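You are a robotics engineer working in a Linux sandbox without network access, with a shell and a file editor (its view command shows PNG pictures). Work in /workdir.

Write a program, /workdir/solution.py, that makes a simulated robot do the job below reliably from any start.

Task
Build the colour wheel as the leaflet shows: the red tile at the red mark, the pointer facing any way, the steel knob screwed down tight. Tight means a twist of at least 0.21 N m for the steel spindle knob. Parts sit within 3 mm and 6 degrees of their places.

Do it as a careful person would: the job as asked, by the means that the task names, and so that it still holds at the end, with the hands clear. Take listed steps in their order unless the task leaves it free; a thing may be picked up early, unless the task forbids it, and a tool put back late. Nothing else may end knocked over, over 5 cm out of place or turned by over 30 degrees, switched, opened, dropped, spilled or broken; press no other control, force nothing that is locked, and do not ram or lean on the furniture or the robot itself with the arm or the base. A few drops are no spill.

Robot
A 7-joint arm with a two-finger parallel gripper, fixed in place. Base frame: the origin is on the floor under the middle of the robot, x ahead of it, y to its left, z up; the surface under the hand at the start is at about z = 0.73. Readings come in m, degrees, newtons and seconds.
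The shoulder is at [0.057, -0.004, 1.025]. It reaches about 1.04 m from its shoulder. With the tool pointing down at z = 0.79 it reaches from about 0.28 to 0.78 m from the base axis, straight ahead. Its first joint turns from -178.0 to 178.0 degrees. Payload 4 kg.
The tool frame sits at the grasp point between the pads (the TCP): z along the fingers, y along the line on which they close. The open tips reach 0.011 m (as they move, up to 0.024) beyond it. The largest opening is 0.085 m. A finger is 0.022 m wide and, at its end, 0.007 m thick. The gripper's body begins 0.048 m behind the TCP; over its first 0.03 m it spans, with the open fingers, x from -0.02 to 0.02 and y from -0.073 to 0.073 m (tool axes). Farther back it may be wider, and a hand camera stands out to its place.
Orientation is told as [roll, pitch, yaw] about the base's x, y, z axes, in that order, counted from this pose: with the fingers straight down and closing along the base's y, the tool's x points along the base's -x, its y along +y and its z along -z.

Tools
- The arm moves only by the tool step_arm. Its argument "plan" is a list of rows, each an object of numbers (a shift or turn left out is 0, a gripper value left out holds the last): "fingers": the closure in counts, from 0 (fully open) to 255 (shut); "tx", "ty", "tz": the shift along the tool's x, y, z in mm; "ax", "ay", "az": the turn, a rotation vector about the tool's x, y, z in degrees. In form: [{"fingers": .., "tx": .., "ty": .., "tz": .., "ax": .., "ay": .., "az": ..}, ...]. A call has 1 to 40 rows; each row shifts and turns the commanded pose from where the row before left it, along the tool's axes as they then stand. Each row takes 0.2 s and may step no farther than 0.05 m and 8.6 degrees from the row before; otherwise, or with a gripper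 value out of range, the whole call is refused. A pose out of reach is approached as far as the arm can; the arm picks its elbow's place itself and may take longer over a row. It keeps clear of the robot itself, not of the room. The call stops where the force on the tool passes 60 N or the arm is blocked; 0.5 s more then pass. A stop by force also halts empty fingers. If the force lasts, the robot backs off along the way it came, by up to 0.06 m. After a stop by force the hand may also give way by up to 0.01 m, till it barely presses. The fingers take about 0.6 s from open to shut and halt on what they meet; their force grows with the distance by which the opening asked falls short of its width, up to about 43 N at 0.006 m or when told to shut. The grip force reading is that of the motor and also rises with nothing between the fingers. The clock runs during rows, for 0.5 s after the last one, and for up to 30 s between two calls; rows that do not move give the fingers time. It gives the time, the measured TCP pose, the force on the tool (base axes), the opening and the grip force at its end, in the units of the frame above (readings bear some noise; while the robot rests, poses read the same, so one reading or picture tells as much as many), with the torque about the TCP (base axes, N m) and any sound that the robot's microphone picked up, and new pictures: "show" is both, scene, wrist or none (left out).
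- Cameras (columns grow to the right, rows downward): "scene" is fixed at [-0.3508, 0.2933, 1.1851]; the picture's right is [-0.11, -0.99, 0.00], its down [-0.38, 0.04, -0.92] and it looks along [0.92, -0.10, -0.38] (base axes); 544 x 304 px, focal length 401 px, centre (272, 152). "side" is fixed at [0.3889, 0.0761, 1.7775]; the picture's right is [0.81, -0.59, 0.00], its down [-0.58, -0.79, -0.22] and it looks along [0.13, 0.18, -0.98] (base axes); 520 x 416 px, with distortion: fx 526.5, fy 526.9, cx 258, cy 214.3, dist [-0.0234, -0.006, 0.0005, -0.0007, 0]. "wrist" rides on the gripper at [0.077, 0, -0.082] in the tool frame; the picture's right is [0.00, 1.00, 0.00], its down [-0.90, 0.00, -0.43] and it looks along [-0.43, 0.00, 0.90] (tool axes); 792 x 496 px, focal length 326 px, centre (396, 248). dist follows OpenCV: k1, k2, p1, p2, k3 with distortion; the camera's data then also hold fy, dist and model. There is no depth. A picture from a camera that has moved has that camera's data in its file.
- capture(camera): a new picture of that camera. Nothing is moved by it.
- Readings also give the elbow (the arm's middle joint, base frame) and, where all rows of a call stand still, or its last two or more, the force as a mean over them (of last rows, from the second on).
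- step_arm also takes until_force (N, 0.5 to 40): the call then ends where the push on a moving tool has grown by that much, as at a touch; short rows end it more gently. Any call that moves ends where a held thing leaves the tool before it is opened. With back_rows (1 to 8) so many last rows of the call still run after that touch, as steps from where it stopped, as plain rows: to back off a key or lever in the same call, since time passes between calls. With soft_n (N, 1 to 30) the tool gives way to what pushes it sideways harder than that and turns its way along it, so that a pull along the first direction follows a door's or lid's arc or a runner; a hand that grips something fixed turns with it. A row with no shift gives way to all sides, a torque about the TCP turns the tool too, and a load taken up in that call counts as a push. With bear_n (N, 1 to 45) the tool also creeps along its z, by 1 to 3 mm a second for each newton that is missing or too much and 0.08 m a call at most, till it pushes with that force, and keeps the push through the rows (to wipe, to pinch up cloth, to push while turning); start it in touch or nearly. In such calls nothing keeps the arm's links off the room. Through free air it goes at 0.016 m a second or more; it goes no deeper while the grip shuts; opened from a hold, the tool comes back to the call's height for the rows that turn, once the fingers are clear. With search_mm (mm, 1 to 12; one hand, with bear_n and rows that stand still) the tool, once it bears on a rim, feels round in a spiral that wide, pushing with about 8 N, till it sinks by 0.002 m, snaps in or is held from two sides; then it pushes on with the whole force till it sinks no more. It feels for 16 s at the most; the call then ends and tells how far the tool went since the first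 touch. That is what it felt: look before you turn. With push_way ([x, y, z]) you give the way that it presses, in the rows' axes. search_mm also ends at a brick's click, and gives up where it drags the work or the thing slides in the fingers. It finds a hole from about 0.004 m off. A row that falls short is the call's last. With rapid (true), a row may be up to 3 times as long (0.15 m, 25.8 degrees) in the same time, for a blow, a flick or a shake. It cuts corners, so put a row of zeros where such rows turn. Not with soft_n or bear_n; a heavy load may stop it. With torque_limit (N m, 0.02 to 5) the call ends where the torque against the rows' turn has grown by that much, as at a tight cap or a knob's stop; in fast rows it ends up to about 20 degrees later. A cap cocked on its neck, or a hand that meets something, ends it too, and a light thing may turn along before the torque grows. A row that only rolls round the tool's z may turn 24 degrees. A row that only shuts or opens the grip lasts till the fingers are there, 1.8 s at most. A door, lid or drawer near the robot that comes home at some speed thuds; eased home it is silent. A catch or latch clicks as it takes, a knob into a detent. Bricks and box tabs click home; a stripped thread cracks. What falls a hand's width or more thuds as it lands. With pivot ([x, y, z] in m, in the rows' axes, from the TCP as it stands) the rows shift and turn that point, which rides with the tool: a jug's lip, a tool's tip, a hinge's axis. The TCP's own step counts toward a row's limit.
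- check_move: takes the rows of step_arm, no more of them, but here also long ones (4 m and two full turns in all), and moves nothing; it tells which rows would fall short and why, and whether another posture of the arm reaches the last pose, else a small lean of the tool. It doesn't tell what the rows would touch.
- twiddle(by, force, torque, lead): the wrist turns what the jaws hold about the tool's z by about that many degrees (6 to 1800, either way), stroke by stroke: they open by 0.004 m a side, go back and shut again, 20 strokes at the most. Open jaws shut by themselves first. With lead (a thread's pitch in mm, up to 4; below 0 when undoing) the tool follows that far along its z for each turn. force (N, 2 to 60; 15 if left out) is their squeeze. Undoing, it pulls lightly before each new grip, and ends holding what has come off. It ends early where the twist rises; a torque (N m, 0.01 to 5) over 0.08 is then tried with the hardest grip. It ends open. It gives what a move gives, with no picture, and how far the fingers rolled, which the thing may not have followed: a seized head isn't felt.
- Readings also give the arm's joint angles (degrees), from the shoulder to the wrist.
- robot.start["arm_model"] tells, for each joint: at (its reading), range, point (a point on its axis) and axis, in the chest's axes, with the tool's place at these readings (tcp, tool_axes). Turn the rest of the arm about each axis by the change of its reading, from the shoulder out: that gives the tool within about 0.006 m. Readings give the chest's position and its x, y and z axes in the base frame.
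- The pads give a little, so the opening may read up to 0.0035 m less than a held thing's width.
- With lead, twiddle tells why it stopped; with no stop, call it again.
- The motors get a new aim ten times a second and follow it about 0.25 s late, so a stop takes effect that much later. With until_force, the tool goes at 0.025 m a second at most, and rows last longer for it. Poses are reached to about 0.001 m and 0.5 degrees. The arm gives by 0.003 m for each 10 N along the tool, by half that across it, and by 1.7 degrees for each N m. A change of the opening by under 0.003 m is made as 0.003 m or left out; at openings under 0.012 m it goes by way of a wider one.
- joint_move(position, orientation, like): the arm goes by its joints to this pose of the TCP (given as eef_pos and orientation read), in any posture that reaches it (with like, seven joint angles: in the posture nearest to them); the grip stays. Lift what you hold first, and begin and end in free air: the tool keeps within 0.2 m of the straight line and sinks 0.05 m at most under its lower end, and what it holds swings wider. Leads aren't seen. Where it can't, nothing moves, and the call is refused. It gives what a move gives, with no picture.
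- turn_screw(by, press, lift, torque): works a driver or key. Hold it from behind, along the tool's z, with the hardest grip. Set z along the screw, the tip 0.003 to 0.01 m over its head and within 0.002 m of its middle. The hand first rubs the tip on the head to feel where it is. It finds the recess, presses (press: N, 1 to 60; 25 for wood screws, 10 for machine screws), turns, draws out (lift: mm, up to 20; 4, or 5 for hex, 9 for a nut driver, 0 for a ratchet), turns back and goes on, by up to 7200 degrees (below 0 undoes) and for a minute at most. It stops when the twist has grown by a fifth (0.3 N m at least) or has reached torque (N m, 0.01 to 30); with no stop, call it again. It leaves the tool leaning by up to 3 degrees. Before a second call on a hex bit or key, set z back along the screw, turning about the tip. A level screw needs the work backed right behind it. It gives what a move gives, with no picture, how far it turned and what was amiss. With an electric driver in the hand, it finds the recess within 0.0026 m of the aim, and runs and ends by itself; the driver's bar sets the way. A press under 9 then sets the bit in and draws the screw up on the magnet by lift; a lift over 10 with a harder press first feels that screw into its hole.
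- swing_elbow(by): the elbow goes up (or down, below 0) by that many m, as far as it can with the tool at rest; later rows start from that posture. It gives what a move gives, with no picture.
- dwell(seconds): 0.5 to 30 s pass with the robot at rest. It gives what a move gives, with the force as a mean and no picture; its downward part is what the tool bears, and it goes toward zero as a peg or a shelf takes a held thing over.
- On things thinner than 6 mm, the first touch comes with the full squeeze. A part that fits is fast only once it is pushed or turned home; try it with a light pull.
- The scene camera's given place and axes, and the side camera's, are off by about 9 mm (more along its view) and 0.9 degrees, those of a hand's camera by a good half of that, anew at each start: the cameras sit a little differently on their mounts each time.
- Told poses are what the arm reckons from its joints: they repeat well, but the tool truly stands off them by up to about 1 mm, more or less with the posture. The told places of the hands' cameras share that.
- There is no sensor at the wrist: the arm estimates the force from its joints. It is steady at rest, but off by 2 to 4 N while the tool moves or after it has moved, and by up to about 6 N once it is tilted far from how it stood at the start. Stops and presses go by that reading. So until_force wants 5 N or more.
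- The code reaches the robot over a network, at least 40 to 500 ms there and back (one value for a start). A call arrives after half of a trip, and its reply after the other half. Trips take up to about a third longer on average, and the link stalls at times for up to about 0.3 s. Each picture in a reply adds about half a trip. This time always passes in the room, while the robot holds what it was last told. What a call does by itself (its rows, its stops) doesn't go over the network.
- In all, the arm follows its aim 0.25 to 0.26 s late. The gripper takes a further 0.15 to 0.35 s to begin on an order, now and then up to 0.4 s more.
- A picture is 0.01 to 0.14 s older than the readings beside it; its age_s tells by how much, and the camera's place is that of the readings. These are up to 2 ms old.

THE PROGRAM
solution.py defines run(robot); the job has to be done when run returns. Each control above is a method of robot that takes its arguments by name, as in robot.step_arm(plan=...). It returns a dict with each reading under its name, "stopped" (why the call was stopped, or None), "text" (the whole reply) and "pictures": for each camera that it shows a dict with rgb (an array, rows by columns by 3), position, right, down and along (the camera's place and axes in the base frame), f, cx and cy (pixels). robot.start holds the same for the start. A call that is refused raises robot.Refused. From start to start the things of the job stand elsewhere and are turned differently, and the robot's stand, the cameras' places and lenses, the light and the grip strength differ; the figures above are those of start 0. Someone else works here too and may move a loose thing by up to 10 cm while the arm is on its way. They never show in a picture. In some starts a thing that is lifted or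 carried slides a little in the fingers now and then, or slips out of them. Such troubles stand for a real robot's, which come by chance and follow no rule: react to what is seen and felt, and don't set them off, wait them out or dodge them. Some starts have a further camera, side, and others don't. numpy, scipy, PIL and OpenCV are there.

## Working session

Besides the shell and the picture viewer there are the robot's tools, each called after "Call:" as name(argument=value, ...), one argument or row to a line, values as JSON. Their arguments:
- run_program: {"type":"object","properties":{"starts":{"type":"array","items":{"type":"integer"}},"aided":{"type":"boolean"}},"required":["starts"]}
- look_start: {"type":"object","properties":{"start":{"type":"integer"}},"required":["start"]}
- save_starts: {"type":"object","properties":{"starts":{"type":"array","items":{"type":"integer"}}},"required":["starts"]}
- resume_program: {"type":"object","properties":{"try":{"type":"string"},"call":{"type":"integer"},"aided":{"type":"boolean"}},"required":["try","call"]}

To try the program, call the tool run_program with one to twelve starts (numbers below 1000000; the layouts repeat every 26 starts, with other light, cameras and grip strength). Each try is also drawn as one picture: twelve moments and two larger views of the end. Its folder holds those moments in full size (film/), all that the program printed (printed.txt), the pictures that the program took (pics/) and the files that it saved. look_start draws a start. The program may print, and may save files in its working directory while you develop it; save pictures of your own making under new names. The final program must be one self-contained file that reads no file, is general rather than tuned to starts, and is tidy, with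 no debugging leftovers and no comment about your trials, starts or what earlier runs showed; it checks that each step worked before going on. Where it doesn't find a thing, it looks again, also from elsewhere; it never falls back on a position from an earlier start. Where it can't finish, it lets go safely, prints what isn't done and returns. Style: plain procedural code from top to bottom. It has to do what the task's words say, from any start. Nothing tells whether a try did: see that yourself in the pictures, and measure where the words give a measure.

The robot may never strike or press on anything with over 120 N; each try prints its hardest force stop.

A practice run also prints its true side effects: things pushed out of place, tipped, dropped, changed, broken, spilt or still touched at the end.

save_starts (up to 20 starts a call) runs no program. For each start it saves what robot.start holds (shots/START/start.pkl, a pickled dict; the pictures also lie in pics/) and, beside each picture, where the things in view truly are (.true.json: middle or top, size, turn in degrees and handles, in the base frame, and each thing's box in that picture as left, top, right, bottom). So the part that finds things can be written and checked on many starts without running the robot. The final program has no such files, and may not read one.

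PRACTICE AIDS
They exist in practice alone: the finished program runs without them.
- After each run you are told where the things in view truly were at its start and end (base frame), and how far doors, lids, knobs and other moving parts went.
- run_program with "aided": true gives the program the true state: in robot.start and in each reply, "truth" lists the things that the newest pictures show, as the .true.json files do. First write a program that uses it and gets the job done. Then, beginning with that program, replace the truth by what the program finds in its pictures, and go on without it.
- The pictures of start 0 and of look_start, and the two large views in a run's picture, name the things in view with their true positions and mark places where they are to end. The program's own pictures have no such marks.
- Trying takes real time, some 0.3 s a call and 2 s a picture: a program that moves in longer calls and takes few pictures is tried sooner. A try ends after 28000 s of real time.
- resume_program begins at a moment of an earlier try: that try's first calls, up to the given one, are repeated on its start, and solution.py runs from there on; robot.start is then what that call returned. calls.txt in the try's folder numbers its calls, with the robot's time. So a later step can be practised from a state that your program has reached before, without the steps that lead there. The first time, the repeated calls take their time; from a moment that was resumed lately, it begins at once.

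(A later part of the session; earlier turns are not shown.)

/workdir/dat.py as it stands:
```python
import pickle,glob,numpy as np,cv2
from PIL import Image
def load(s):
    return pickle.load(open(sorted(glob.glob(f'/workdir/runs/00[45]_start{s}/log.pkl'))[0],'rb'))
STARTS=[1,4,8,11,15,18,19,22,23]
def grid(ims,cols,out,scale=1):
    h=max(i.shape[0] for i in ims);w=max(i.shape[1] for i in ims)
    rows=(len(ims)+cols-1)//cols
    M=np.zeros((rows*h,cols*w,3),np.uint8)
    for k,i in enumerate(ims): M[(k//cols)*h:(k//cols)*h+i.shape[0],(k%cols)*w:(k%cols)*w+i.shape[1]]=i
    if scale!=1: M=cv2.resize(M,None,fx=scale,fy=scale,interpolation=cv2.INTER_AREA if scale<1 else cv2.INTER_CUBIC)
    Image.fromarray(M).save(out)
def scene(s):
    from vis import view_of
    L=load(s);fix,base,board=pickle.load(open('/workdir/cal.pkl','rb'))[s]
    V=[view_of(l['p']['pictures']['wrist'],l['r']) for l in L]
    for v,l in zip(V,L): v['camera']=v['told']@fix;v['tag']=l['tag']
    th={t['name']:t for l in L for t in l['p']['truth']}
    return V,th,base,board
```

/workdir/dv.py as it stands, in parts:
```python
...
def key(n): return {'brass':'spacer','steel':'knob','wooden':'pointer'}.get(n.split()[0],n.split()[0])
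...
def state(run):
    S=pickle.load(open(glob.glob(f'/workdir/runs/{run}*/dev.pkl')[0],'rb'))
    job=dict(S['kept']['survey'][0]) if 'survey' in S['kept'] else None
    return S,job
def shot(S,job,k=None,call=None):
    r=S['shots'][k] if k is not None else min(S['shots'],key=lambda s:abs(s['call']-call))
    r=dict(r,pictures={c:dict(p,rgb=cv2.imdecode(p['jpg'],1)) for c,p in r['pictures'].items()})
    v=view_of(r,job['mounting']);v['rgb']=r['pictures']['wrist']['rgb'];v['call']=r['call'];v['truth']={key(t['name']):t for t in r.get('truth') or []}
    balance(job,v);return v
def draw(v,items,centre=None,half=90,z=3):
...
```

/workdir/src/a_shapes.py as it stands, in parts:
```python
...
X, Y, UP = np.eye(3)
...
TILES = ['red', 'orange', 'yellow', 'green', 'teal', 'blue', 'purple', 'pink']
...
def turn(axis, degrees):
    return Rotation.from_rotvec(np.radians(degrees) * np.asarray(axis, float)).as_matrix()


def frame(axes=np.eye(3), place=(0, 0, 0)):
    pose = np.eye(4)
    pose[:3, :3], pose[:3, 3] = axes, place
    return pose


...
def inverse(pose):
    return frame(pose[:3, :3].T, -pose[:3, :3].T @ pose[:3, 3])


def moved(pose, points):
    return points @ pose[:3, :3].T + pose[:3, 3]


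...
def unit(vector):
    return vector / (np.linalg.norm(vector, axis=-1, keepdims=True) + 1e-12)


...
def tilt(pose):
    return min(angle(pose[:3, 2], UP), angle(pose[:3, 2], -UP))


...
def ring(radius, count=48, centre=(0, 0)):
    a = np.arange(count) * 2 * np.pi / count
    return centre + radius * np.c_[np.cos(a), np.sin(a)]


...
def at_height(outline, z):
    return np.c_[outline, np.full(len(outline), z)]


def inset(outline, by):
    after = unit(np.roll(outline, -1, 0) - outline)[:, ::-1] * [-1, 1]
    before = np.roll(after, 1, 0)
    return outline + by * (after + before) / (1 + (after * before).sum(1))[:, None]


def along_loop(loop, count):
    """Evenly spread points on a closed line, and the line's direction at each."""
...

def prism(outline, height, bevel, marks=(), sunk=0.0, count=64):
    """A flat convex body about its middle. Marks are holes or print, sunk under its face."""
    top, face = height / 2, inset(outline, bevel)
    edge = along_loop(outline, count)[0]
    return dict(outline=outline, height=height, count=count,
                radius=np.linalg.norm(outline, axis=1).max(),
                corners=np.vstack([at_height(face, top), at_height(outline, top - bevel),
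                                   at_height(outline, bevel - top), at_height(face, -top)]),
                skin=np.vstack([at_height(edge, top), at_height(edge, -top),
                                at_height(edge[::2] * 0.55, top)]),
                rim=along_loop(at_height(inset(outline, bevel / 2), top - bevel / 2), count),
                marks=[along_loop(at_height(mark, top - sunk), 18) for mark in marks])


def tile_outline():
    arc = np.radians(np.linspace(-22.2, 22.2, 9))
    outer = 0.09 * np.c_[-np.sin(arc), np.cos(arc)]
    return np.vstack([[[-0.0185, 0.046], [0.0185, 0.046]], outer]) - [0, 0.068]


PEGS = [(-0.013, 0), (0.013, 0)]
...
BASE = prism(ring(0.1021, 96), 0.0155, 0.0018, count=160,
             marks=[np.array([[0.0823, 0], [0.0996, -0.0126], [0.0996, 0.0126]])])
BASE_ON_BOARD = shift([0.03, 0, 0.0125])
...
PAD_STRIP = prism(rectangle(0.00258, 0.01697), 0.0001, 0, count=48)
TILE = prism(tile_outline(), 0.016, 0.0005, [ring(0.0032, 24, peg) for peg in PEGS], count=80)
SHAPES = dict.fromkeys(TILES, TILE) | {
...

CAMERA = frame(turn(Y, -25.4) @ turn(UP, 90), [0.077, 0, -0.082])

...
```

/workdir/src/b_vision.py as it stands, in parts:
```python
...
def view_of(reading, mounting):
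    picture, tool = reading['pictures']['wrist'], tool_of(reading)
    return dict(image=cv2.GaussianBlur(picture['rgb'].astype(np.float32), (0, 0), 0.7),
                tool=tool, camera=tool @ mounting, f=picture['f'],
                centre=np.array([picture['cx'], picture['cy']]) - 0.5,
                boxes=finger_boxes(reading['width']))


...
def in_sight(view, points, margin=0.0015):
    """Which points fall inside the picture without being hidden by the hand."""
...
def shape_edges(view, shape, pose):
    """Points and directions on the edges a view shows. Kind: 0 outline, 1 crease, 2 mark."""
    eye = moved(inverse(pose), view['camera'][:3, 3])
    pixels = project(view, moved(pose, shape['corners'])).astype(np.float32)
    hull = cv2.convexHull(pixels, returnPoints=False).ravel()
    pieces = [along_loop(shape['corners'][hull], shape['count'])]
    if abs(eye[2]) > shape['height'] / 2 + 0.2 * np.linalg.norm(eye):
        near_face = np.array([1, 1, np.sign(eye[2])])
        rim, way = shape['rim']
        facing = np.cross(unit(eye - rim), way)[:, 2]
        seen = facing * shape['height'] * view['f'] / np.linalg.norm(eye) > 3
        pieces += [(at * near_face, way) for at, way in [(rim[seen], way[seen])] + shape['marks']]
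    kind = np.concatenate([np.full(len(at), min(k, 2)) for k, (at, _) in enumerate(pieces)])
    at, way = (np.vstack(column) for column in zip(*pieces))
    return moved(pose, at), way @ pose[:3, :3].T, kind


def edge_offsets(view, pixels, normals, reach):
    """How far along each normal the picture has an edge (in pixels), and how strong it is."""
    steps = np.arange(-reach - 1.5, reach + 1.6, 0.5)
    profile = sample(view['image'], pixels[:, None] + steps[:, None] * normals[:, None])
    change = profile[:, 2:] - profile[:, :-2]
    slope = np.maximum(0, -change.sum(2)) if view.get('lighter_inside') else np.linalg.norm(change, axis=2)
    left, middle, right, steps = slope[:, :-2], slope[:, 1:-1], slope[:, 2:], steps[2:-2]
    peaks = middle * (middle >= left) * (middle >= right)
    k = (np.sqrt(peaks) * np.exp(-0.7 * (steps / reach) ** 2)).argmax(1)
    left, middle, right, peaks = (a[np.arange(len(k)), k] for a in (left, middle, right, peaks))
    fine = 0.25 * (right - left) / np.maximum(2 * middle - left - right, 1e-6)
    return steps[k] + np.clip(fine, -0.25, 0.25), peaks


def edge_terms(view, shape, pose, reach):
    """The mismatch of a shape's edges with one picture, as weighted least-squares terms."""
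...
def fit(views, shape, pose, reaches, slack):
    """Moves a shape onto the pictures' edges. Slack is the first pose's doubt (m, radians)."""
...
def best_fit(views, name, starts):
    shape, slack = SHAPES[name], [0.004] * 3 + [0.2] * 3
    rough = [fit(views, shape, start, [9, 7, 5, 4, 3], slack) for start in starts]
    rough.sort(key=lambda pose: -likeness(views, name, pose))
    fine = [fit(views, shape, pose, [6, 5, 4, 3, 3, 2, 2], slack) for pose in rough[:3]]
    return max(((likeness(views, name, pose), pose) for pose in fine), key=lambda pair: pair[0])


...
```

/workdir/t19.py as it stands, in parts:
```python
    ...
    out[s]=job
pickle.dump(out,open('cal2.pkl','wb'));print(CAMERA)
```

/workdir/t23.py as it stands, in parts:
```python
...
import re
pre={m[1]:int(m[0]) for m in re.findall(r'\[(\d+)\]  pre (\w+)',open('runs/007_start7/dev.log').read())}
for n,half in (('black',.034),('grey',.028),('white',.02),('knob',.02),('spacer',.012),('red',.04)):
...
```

View /workdir/v/a.png

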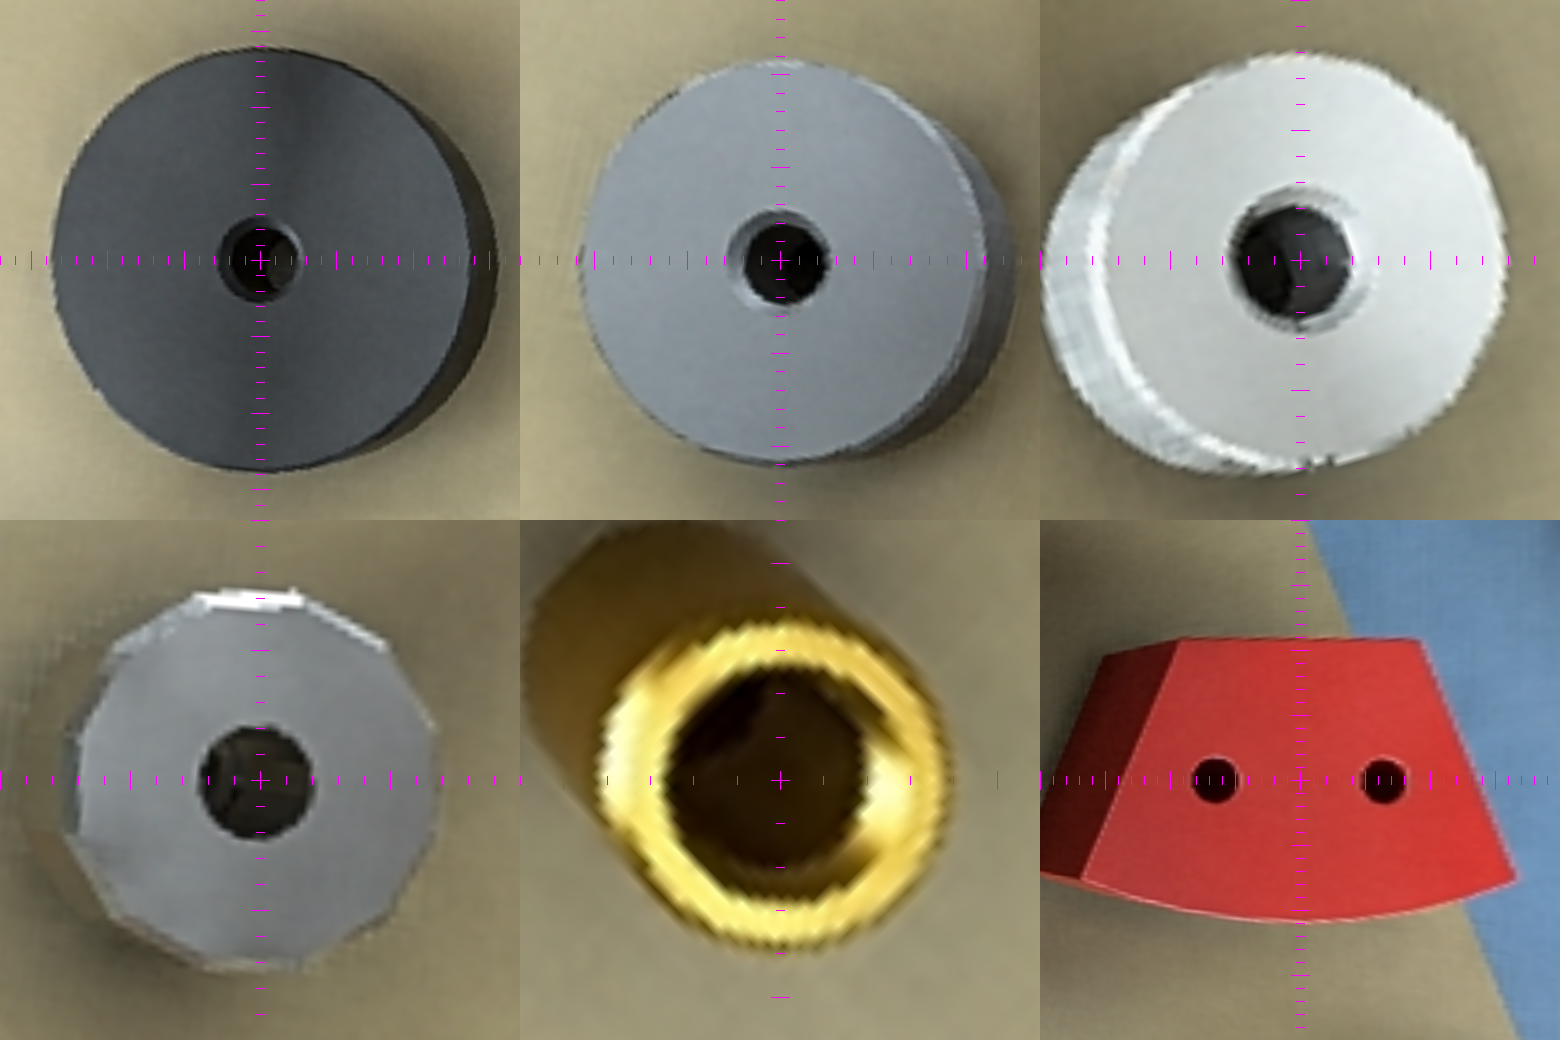

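```bash
cd /workdir; python - <<'E'
s=open('/workdir/src/a_shapes.py').read()
a=s.index('def prism');b=s.index('def tile_outline')
s=s[:a]+'''def prism(outline, height, bevel, marks=(), count=64):
    """A flat convex body about its middle. Marks are holes or print: an outline and its depth."""
    top, edge = height / 2, along_loop(outline, count)[0]
    face, crease, shoulder = (at_height(inset(outline, bevel * k), top - bevel * (1 - k)) for k in (1, 0.5, 0))
    corners = np.vstack([face, shoulder])
    return dict(outline=outline, height=height, bevel=bevel, count=count,
                radius=np.linalg.norm(outline, axis=1).max(),
                corners=np.vstack([corners, corners * [1, 1, -1]]),
                skin=np.vstack([at_height(edge, top), at_height(edge, -top), at_height(edge[::2] * 0.55, top)]),
                rims=[along_loop(loop, count) for loop in (face, crease, shoulder)],
                marks=[along_loop(at_height(mark, top - depth), 18) for mark, depth in marks])


'''+s[b:]
s=s.replace("marks=[np.array([[0.0823, 0], [0.0996, -0.0126], [0.0996, 0.0126]])])","marks=[(np.array([[0.0823, 0], [0.0996, -0.0126], [0.0996, 0.0126]]), 0)])")
a=s.index('TILE = prism');b=s.index('CAMERA = ')
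s=s[:a]+'''TILE = prism(tile_outline(), 0.016, 0.0004, [(ring(0.0034, 24, peg), 0) for peg in PEGS], count=80)
BORE = [(ring(0.0055), 0), (ring(0.0045), 0.001)]
SHAPES = dict.fromkeys(TILES, TILE) | {
    'black': prism(ring(0.028), 0.012, 0.0009, BORE),
    'grey': prism(ring(0.022), 0.012, 0.0009, BORE),
    'white': prism(ring(0.016), 0.012, 0.0009, BORE),
    'spacer': prism(ring(0.008), 0.016, 0.0008, BORE),
    'pointer': prism(np.array([[0.066, 0], [0.048, 0.0095], [-0.048, 0.0095], [-0.066, 0],
                               [-0.048, -0.0095], [0.048, -0.0095]]),
                     0.009, 0.0004, [(ring(0.0046), 0)], count=100),
    'knob': prism(ring(0.015, 12), 0.016, 0.0009, [(ring(0.0045), 0)])}

'''+s[b:]
open('/workdir/src/a_shapes.py','w').write(s)
s=open('/workdir/src/b_vision.py').read()
a=s.index('    pieces = [along_loop');b=s.index('def edge_offsets')
s=s[:a]+'''    pieces = [(*along_loop(shape['corners'][hull], shape['count']), 0)]
    if abs(eye[2]) > shape['height'] / 2 + 0.2 * np.linalg.norm(eye):
        near, scale = np.array([1, 1, np.sign(eye[2])]), view['f'] / np.linalg.norm(eye)
        face, crease, shoulder = shape['rims']
        facing = np.cross(unit(eye - crease[0]), crease[1])[:, 2] * shape['height'] * scale > 3
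        rims = [face, shoulder] if shape['bevel'] * scale > 2 else [crease]
        pieces += [(at[facing] * near, way[facing], 1) for at, way in rims]
        pieces += [(at * near, way, 2) for at, way in shape['marks']]
    at, way = (np.vstack([piece[k] for piece in pieces]) for k in (0, 1))
    kind = np.concatenate([np.full(len(piece[0]), piece[2]) for piece in pieces])
    return moved(pose, at), way @ pose[:3, :3].T, kind


'''+s[b:]
open('/workdir/src/b_vision.py','w').write(s)
E
python t19.py | cut -c1-40,100-140 | head -3; cat > t24.py <<'E'
from dv import *
S,job0=state('007');job=dict(job0,**pickle.load(open('cal2.pkl','rb'))[7])
import re
L=open('runs/007_start7/dev.log').read()
calls=[s['call'] for s in S['shots']]
ims=[]
for c,n in re.findall(r'\[(\d+)\]  locate (\w+)',L):
    if n in TILES[2:]: continue
    k=calls.index(int(c));V=[shot(S,job,k=k-1),shot(S,job,k=k)];t=V[1]['truth'][n]
    q,P=best_fit(V,n,[frame(turn(UP,t['yaw']),t['centre'])])
    print(n,round(q,2),(P[:3,3]-t['centre'])*1000,round(tilt(P),1))
    if n in ('black','grey','knob','spacer') and len(ims)<8: ims.append(draw(V[0],[(n,P)],None,66,3))
def edges(v,n,P):
    t=edge_terms(v,SHAPES[n],P,2);return t['support'].mean() if t else 0
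for c,n,z in ((50,'red',.0217),(76,'orange',.0217),(129,'green',.0217),(304,'black',.0183),(336,'grey',.0204),(364,'white',.0217),(394,'spacer',.0241),(420,'pointer',.0196),(446,'knob',.0235)):
    v=shot(S,job,call=c);own=dict(v,camera=inverse(v['tool'])@v['camera'],tool=np.eye(4))
    C=[fit([own],SHAPES[n],frame(turn(Y,l)@turn(UP,y),[x,0,z]),[9,7,5,4,3,2,2,2,2],[.004,.001,.004,.01,.1,.2 if n=='knob' else .01]) for l in ((-18,18) if n in TILES else [0]) for y in (0,180) for x in (-.001,0,.001)]
    P=max(C,key=lambda P:edges(own,n,P))
    print(n,round(edges(own,n,P),2),(P[:3,3]-[0,0,z])*1000,Rotation.from_matrix(P[:3,:3]).as_euler('xyz',degrees=True))
    if n!='red' and n!='pointer': ims.append(draw(own,[(n,P)],None,100 if n in TILES+['black'] else 66,2 if n in TILES+['black'] else 3))
grid(ims,5,'v/a.png',.8)
E
python t24.py
```

```text
7 326 [-6.6  0.   3.2 -0.3  0.4  0. ] [-(0.78)] 0.7485 0.7472 [0.3 0.5 0.1 0.1 0.
1 326 [  5.5  -1.8 -10.6  -0.3  -0.6   0loat64(0.82)] 0.7471 0.7473 [0.1 0.2 0.3 
4 326 [ 5.2 -1.5 -3.7 -0.1 -0.   0.3] [ (0.82)] 0.748 0.7474 [0.1 0.4 0.1 0.2 0.4
red 0.91 [-0.432  0.427  0.171] 0.8
red 0.89 [-0.008 -0.269  0.38 ] 0.9
orange 0.92 [-0.269  0.452  0.205] 0.6
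orange 0.92 [ 0.149  0.168 -0.18 ] 0.9
black 0.8 [ 0.1   -0.131 -0.43 ] 1.5
black 0.68 [ 0.018 -0.144  0.028] 1.0
grey 0.74 [ 0.291 -0.345 -0.32 ] 1.4
grey 0.69 [ 0.298  0.174 -0.387] 2.0
white 0.7 [ 0.505 -0.248  0.236] 1.3
white 0.7 [ 0.094 -0.111  0.231] 1.9
spacer 0.76 [ 0.48  -0.457 -0.054] 1.4
spacer 0.69 [ 0.353  0.176 -0.795] 0.8
pointer 0.9 [-0.049 -0.076  0.015] 1.1
pointer 0.74 [ 0.149  0.541 -0.115] 0.9
knob 0.67 [ 0.233  0.204 -0.758] 3.4
knob 0.58 [-0.245  0.638 -1.086] 2.1
red 0.87 [-1.789  0.053  0.997] [-0.148 17.468 -0.083]
orange 0.9 [-1.883  0.167  0.36 ] [ 0.092 18.085  0.044]
green 0.8 [-0.293  0.288  3.514] [ -0.045 -20.196  -0.078]
black 0.84 [ 0.993 -0.034  0.801] [ 0.079 -0.544 -0.033]
grey 0.79 [-1.314 -0.02   0.685] [ 0.163 -0.504  0.003]
white 0.85 [-0.13   0.015 -1.193] [ 0.093 -0.124 -0.015]
spacer 0.88 [-1.365 -0.014 -0.525] [0.014 0.423 0.001]
pointer 0.86 [-1.005  0.051  0.013] [-0.061 -0.058 -0.14 ]
knob 0.71 [-0.493 -0.     0.619] [ -0.093   0.723 175.524]
```

View /workdir/v/a.png

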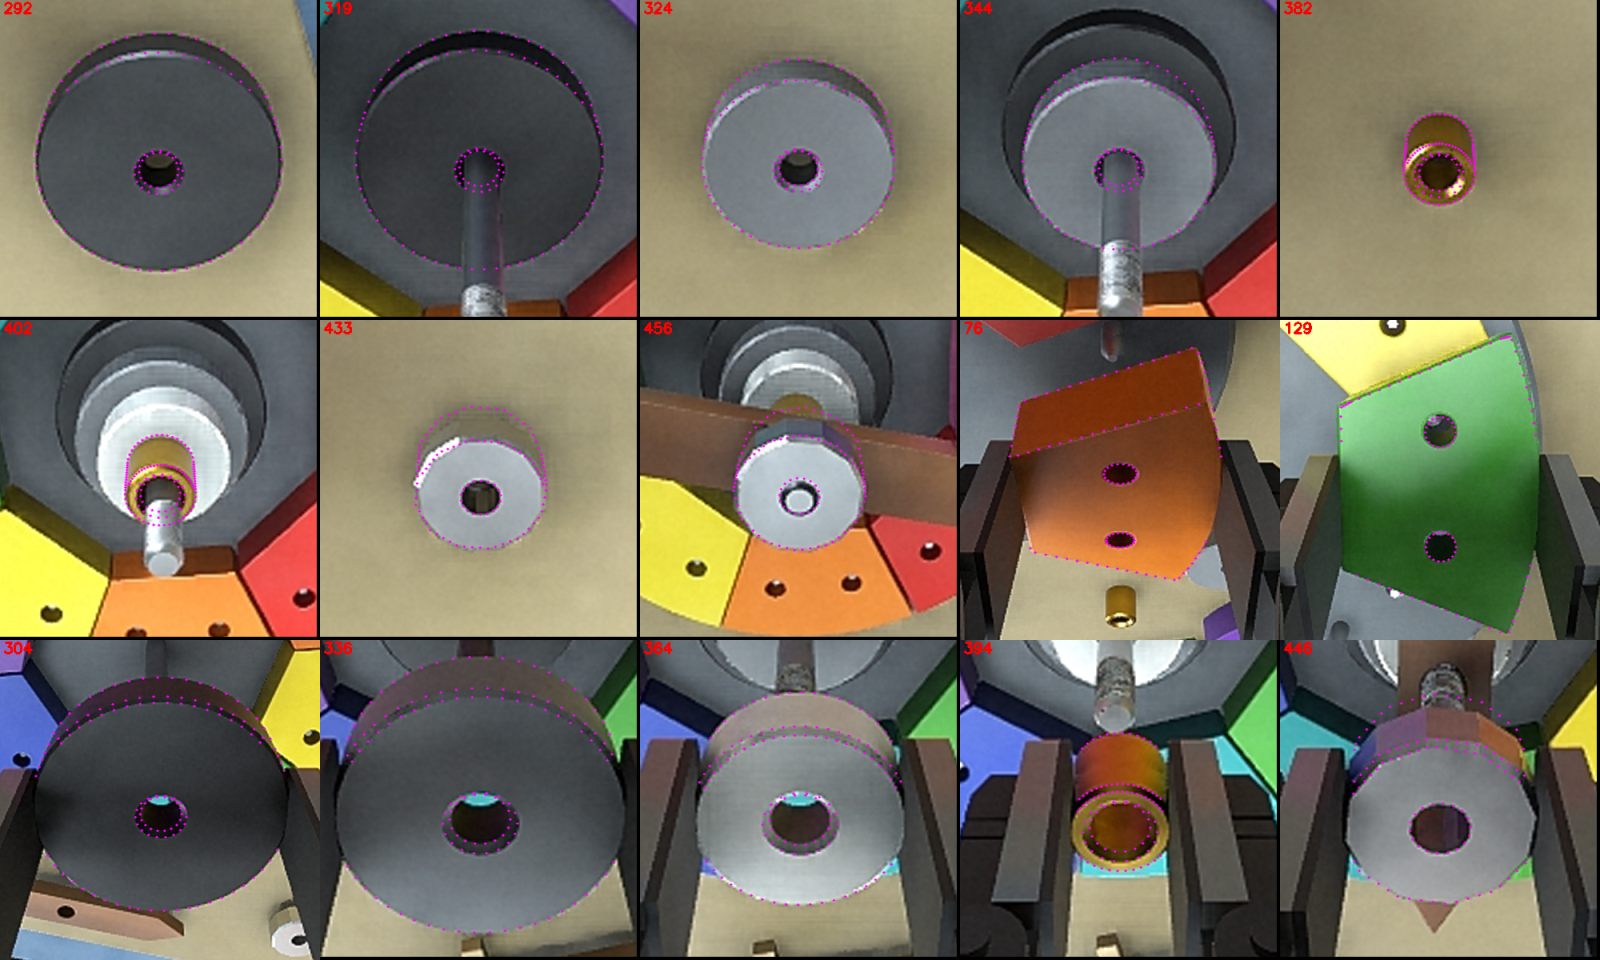

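```bash
cd /workdir; python - <<'E'
s=open('/workdir/src/b_vision.py').read()
a=s.index('        facing = np.cross');b=s.index("        pieces += [(at * near, way, 2)")
s=s[:a]+'''        facing = np.cross(unit(eye - crease[0]), crease[1])[:, 2]
        side = facing * shape['height'] * scale > 3
        wide = (facing + abs(unit(eye)[2])) * shape['bevel'] * scale > 1.3
        pieces += [(at[seen] * near, way[seen], 1)
                   for (at, way), seen in ((face, wide), (crease, side & ~wide), (shoulder, side & wide))]
'''+s[b:]
open('/workdir/src/b_vision.py','w').write(s)
E
sed -i 's/TILE = prism(tile_outline(), 0.016, 0.0004/TILE = prism(tile_outline(), 0.016, 0.0006/' src/a_shapes.py; python t24.py | tail -25 | awk 'NR%2==1 || NR>16'; cat > t25.py <<'E'
from dv import *
import dat
cal=pickle.load(open('cal2.pkl','rb'));ims=[]
for s in (23,8,1,4,11):
    L=dat.load(s);th={key(t['name']):t for l in L for t in l['p']['truth']};c=np.array(th['knob']['centre'])
    V=[view_of(dict(l['r'],pictures=l['p']['pictures']),cal[s]['mounting'])|dict(rgb=l['p']['pictures']['wrist']['rgb'],call=s) for l in L]
    V=[v for v in V if in_sight(v,c[None]).all()];V.sort(key=lambda v:np.linalg.norm(v['camera'][:3,3]-c)*(1 if s in(23,8) else v['camera'][2,3]-c[2]))
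    for v in V[:3 if s==23 else 2 if s==8 else 1]: ims.append(draw(v,[],c,32,6))
grid(ims,4,'v/a.png')
E
python t25.py
```

```text
red 0.91 [-0.45   0.388  0.317] 1.0
orange 0.91 [-0.298  0.451  0.341] 0.4
black 0.81 [ 0.132 -0.12  -0.387] 0.6
grey 0.77 [ 0.22  -0.34  -0.139] 0.4
white 0.66 [ 0.488 -0.258  0.3  ] 0.3
spacer 0.77 [ 0.5   -0.461 -0.029] 0.4
pointer 0.9 [-0.049 -0.076  0.015] 1.1
knob 0.71 [ 0.171  0.193 -0.667] 1.7
red 0.85 [-1.063  0.139 -0.012] [-0.081 17.886  0.162]
orange 0.78 [-1.71   0.157  0.176] [-0.059 17.782 -0.022]
green 0.68 [-0.201  0.29   3.338] [ -0.002 -20.389  -0.086]
black 0.84 [ 1.047 -0.038  0.72 ] [ 0.11  -0.481 -0.038]
grey 0.8 [-1.267 -0.005  0.616] [ 0.166 -0.448  0.002]
white 0.85 [-0.118  0.024 -1.222] [ -0.098   0.101 179.986]
spacer 0.88 [-1.365 -0.014 -0.525] [0.014 0.423 0.001]
pointer 0.86 [-1.005  0.051  0.013] [-0.061 -0.058 -0.14 ]
knob 0.74 [ 0.006  0.016 -0.014] [ 0.119 -0.466 -5.847]
```

View /workdir/v/a.png

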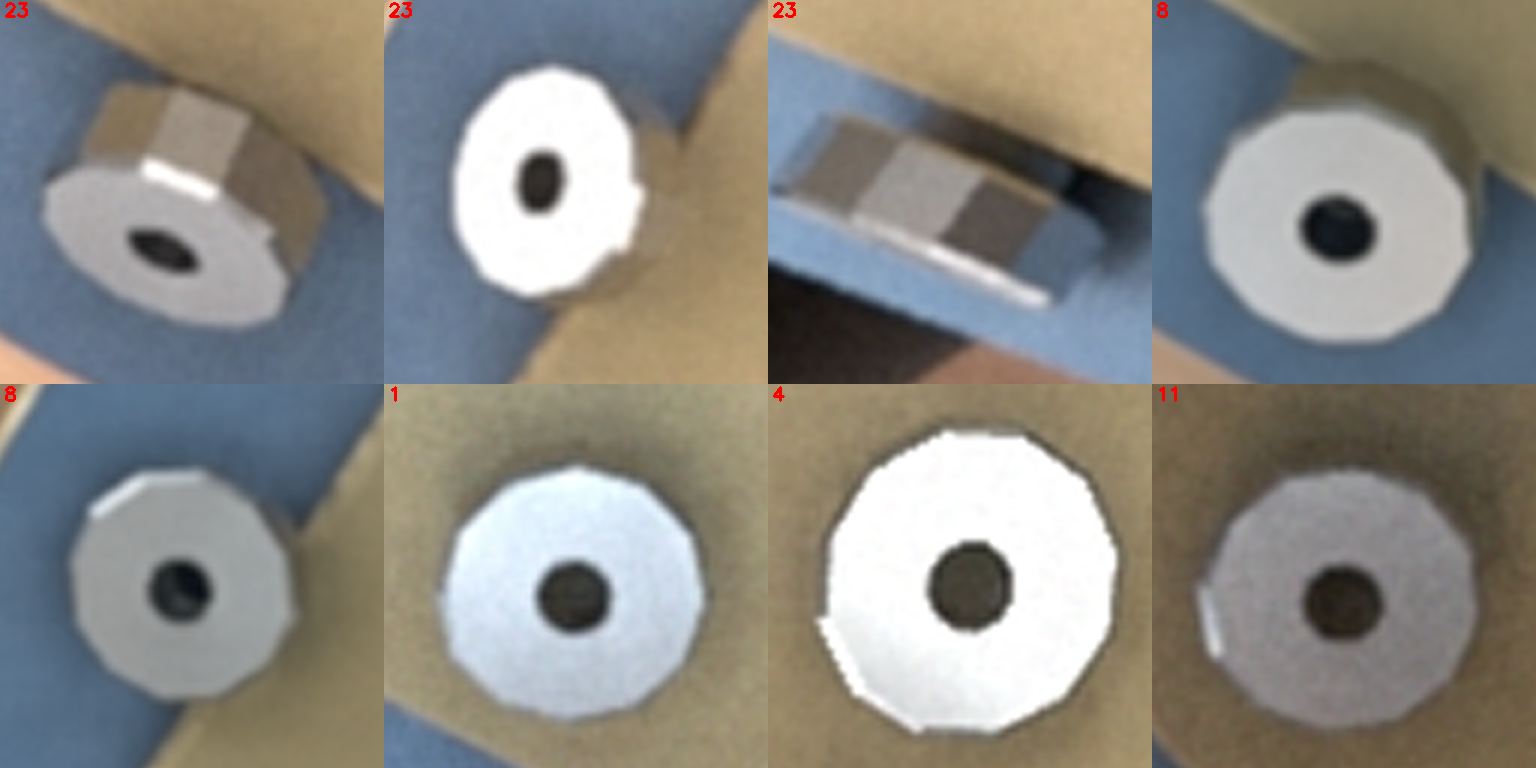

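```bash
cd /workdir; cat > t26.py <<'E'
from dv import *
import dv
S,job0=state('007');job=dict(job0,**pickle.load(open('cal2.pkl','rb'))[7])
import re
L=open('runs/007_start7/dev.log').read()
def edges(v,sh,P):
    t=edge_terms(v,sh,P,2);return t['support'].mean() if t else 0
H=[(int(c),n) for c,n in re.findall(r'\[(\d+)\]  hold (\w+)',L) if n in TILES and int(c) not in (131,136,141,146)]
ims=[]
for bev in (.0002,.0004):
  sh=prism(tile_outline(), 0.016, bev, [(ring(0.0034, 24, peg), 0) for peg in PEGS], count=80)
  for c,n in H:
    z=.0217;v=shot(S,job,call=c);own=dict(v,camera=inverse(v['tool'])@v['camera'],tool=np.eye(4))
    C=[fit([own],sh,frame(turn(Y,l)@turn(UP,y),[x,0,z]),[9,7,5,4,3,2,2,2,2],[.004,.001,.004,.01,.1,.01]) for l in (-18,9,18) for y in (0,180) for x in (-.001,.001)]
    P=max(C,key=lambda P:edges(own,sh,P))
    print(c,n,round(edges(own,sh,P),2),((P[:3,3]-[0,0,z])*1000).round(1),Rotation.from_matrix(P[:3,:3]).as_euler('xyz',degrees=True).round(1))
    if c in (129,170) and bev==.0004: ims.append(draw(own,[(sh,P)],np.array([0,0,.014]),110,3))
grid(ims,2,'v/a.png')
E
python t26.py
```

```text
50 red 0.83 [-1.8  0.1  1. ] [-0.1 17.8 -0. ]
76 orange 0.9 [-2.   0.2  0.6] [ 0.  18.2  0.1]
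103 yellow 0.89 [-0.   0.2 -0.4] [0.1 8.6 0.3]
129 green 0.78 [-0.4  0.3  3.7] [ -0.1 -20.3  -0. ]
151 green 0.8 [1.1 0.3 2.2] [  0.  -17.7  -0.1]
170 green 0.83 [-0.8  0.1 -0.7] [ -0.1 -16.5   0.2]
196 teal 0.85 [-1.3  0.   1.6] [ 0.3 17.9  0.3]
224 blue 0.86 [ 0.4 -0.3  0.8] [  -0.1  -18.2 -179.8]
250 purple 0.84 [-0.2 -0.3 -0.5] [ -0.3 -17.8 179.8]
278 pink 0.89 [-1.2 -0.2 -0.2] [  0.  -18.1 179.6]
50 red 0.87 [-1.8  0.1  1. ] [-0.1 17.5 -0.1]
76 orange 0.9 [-1.9  0.2  0.4] [ 0.1 18.1  0.1]
103 yellow 0.89 [ 0.1  0.2 -0.7] [0.1 8.6 0.3]
129 green 0.8 [-0.3  0.3  3.5] [ -0.  -20.2  -0.1]
151 green 0.82 [1.3 0.3 1.9] [  0.1 -17.9  -0.1]
170 green 0.84 [-0.7  0.1 -0.9] [ -0.1 -16.7   0.2]
196 teal 0.85 [-1.2  0.1  1.4] [ 0.4 17.7  0.3]
224 blue 0.87 [ 0.5 -0.3  0.5] [  -0.1  -18.1 -179.8]
250 purple 0.82 [-0.1 -0.3 -0.6] [ -0.3 -17.7 179.8]
278 pink 0.88 [-1.  -0.1 -0.4] [  0.  -18.  179.6]
```

View /workdir/v/a.png

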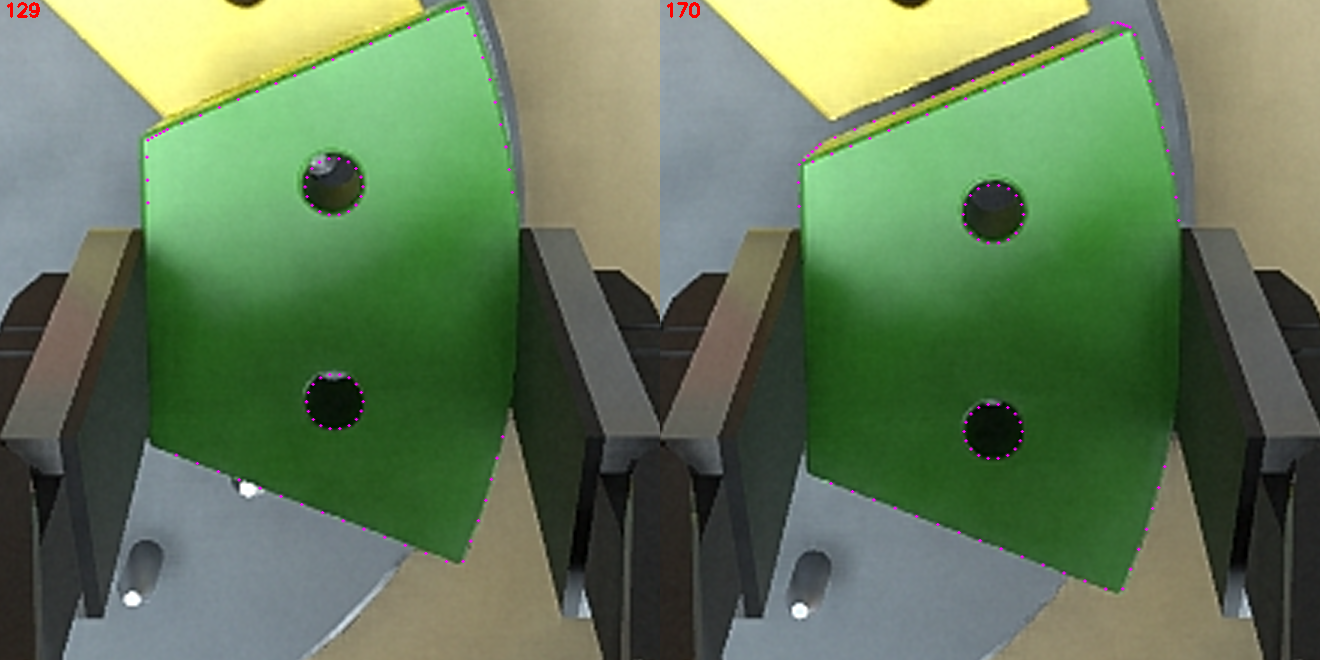

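```bash
cd /workdir; ls; wc -l src/*.py; cat build.sh; cat dev_tail.py
```

```text
__pycache__
build.sh
cal.pkl
cal2.pkl
dat.py
det.py
dev_tail.py
dv.py
kin.py
lib0.py
models.py
mont.py
pics
runs
shots
solution.py
src
start0
t1.py
t10.py
t11.py
t12.py
t13.py
t14.py
t15.py
t16.py
t17.py
t18.py
t19.py
t2.py
t20.py
t21.py
t22.py
t23.py
t24.py
t25.py
t26.py
t3.py
t4.py
t4b.py
t5.py
t6.py
t7.py
t8.py
t9.py
tr.py
v
vis.py
  217 src/a_shapes.py
  303 src/b_vision.py
  196 src/c_motion.py
  145 src/d_find.py
  114 src/e_plan.py
  171 src/f_work.py
 1146 total
#!/bin/bash
cd /workdir
if [ "$1" = final ]; then cat src/*.py | grep -v '#DEV' > solution.py; else cat src/*.py dev_tail.py > solution.py; fi
python -m py_compile solution.py && wc -l solution.py


# ---- development harness
import pickle, time, traceback, copy
_run = run
_LOG = []
_TRUTH = {}
def _key(n): return {'brass': 'spacer', 'steel': 'knob', 'wooden': 'pointer'}.get(n.split()[0], n.split()[0])
def log(*a, level=1):
    _LOG.append(f"{level} [{_STATE['calls']}] " + ' '.join(map(str, a)))
def mm(gap): return np.round(gap * np.repeat([1000, 57.3], 3), 1)
def versus(job, name, pose):
    if pose is None: return 'none'
    t = _TRUTH.get(name)
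    if t is None: return f'at {np.round(pose[:3, 3], 3)} tilt {tilt(pose):.0f}'
    return f"err {np.round((pose[:3, 3] - t['centre']) * 1000, 1)} tilt {tilt(pose):.0f}/{t['tilt']}"
def keep(job, views, tag):
    _STATE['kept'][tag] = (copy.deepcopy({k: v for k, v in job.items() if k not in ('robot', 'reading')}), [v['number'] for v in views])
_STATE = dict(calls=0, kept={}, shots=[])
class _Robot:
    def __init__(s, robot): s.r = robot; s.start = robot.start; s.Refused = robot.Refused
    def __getattr__(s, name):
        def call(**k):
            _STATE['calls'] += 1
            r = getattr(s.r, name)(**k)
            for t in r.get('truth') or []: _TRUTH[_key(t['name'])] = t
            if r.get('pictures'):
                _STATE['shots'].append({k: v for k, v in r.items() if k != 'pictures'} | dict(call=_STATE['calls'], pictures={c: {k: v for k, v in p.items() if k != 'rgb'} | dict(jpg=cv2.imencode('.png', p['rgb'])[1]) for c, p in r['pictures'].items()}))
            if r.get('stopped') or 'hear' in r['text'] or 'sound' in r['text']: log('   text', name, r['text'][:400].replace('\n', ' '), level=2)
            return r
        return call
_view_of = view_of
def view_of(reading, mounting):
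    return _view_of(reading, mounting) | dict(number=len(_STATE['shots']) - 1)
def run(robot):
    np.set_printoptions(suppress=True, linewidth=170)
    t0 = time.process_time()
    try:
        _run(_Robot(robot))
    except Exception:
        log(traceback.format_exc(), level=0)
        print('CRASH')
    log('cpu', round(time.process_time() - t0), 'pictures', len(_STATE['shots']))
    open('dev.log', 'w').write('\n'.join(_LOG) + '\n')
    pickle.dump(_STATE, open('dev.pkl', 'wb'))
```

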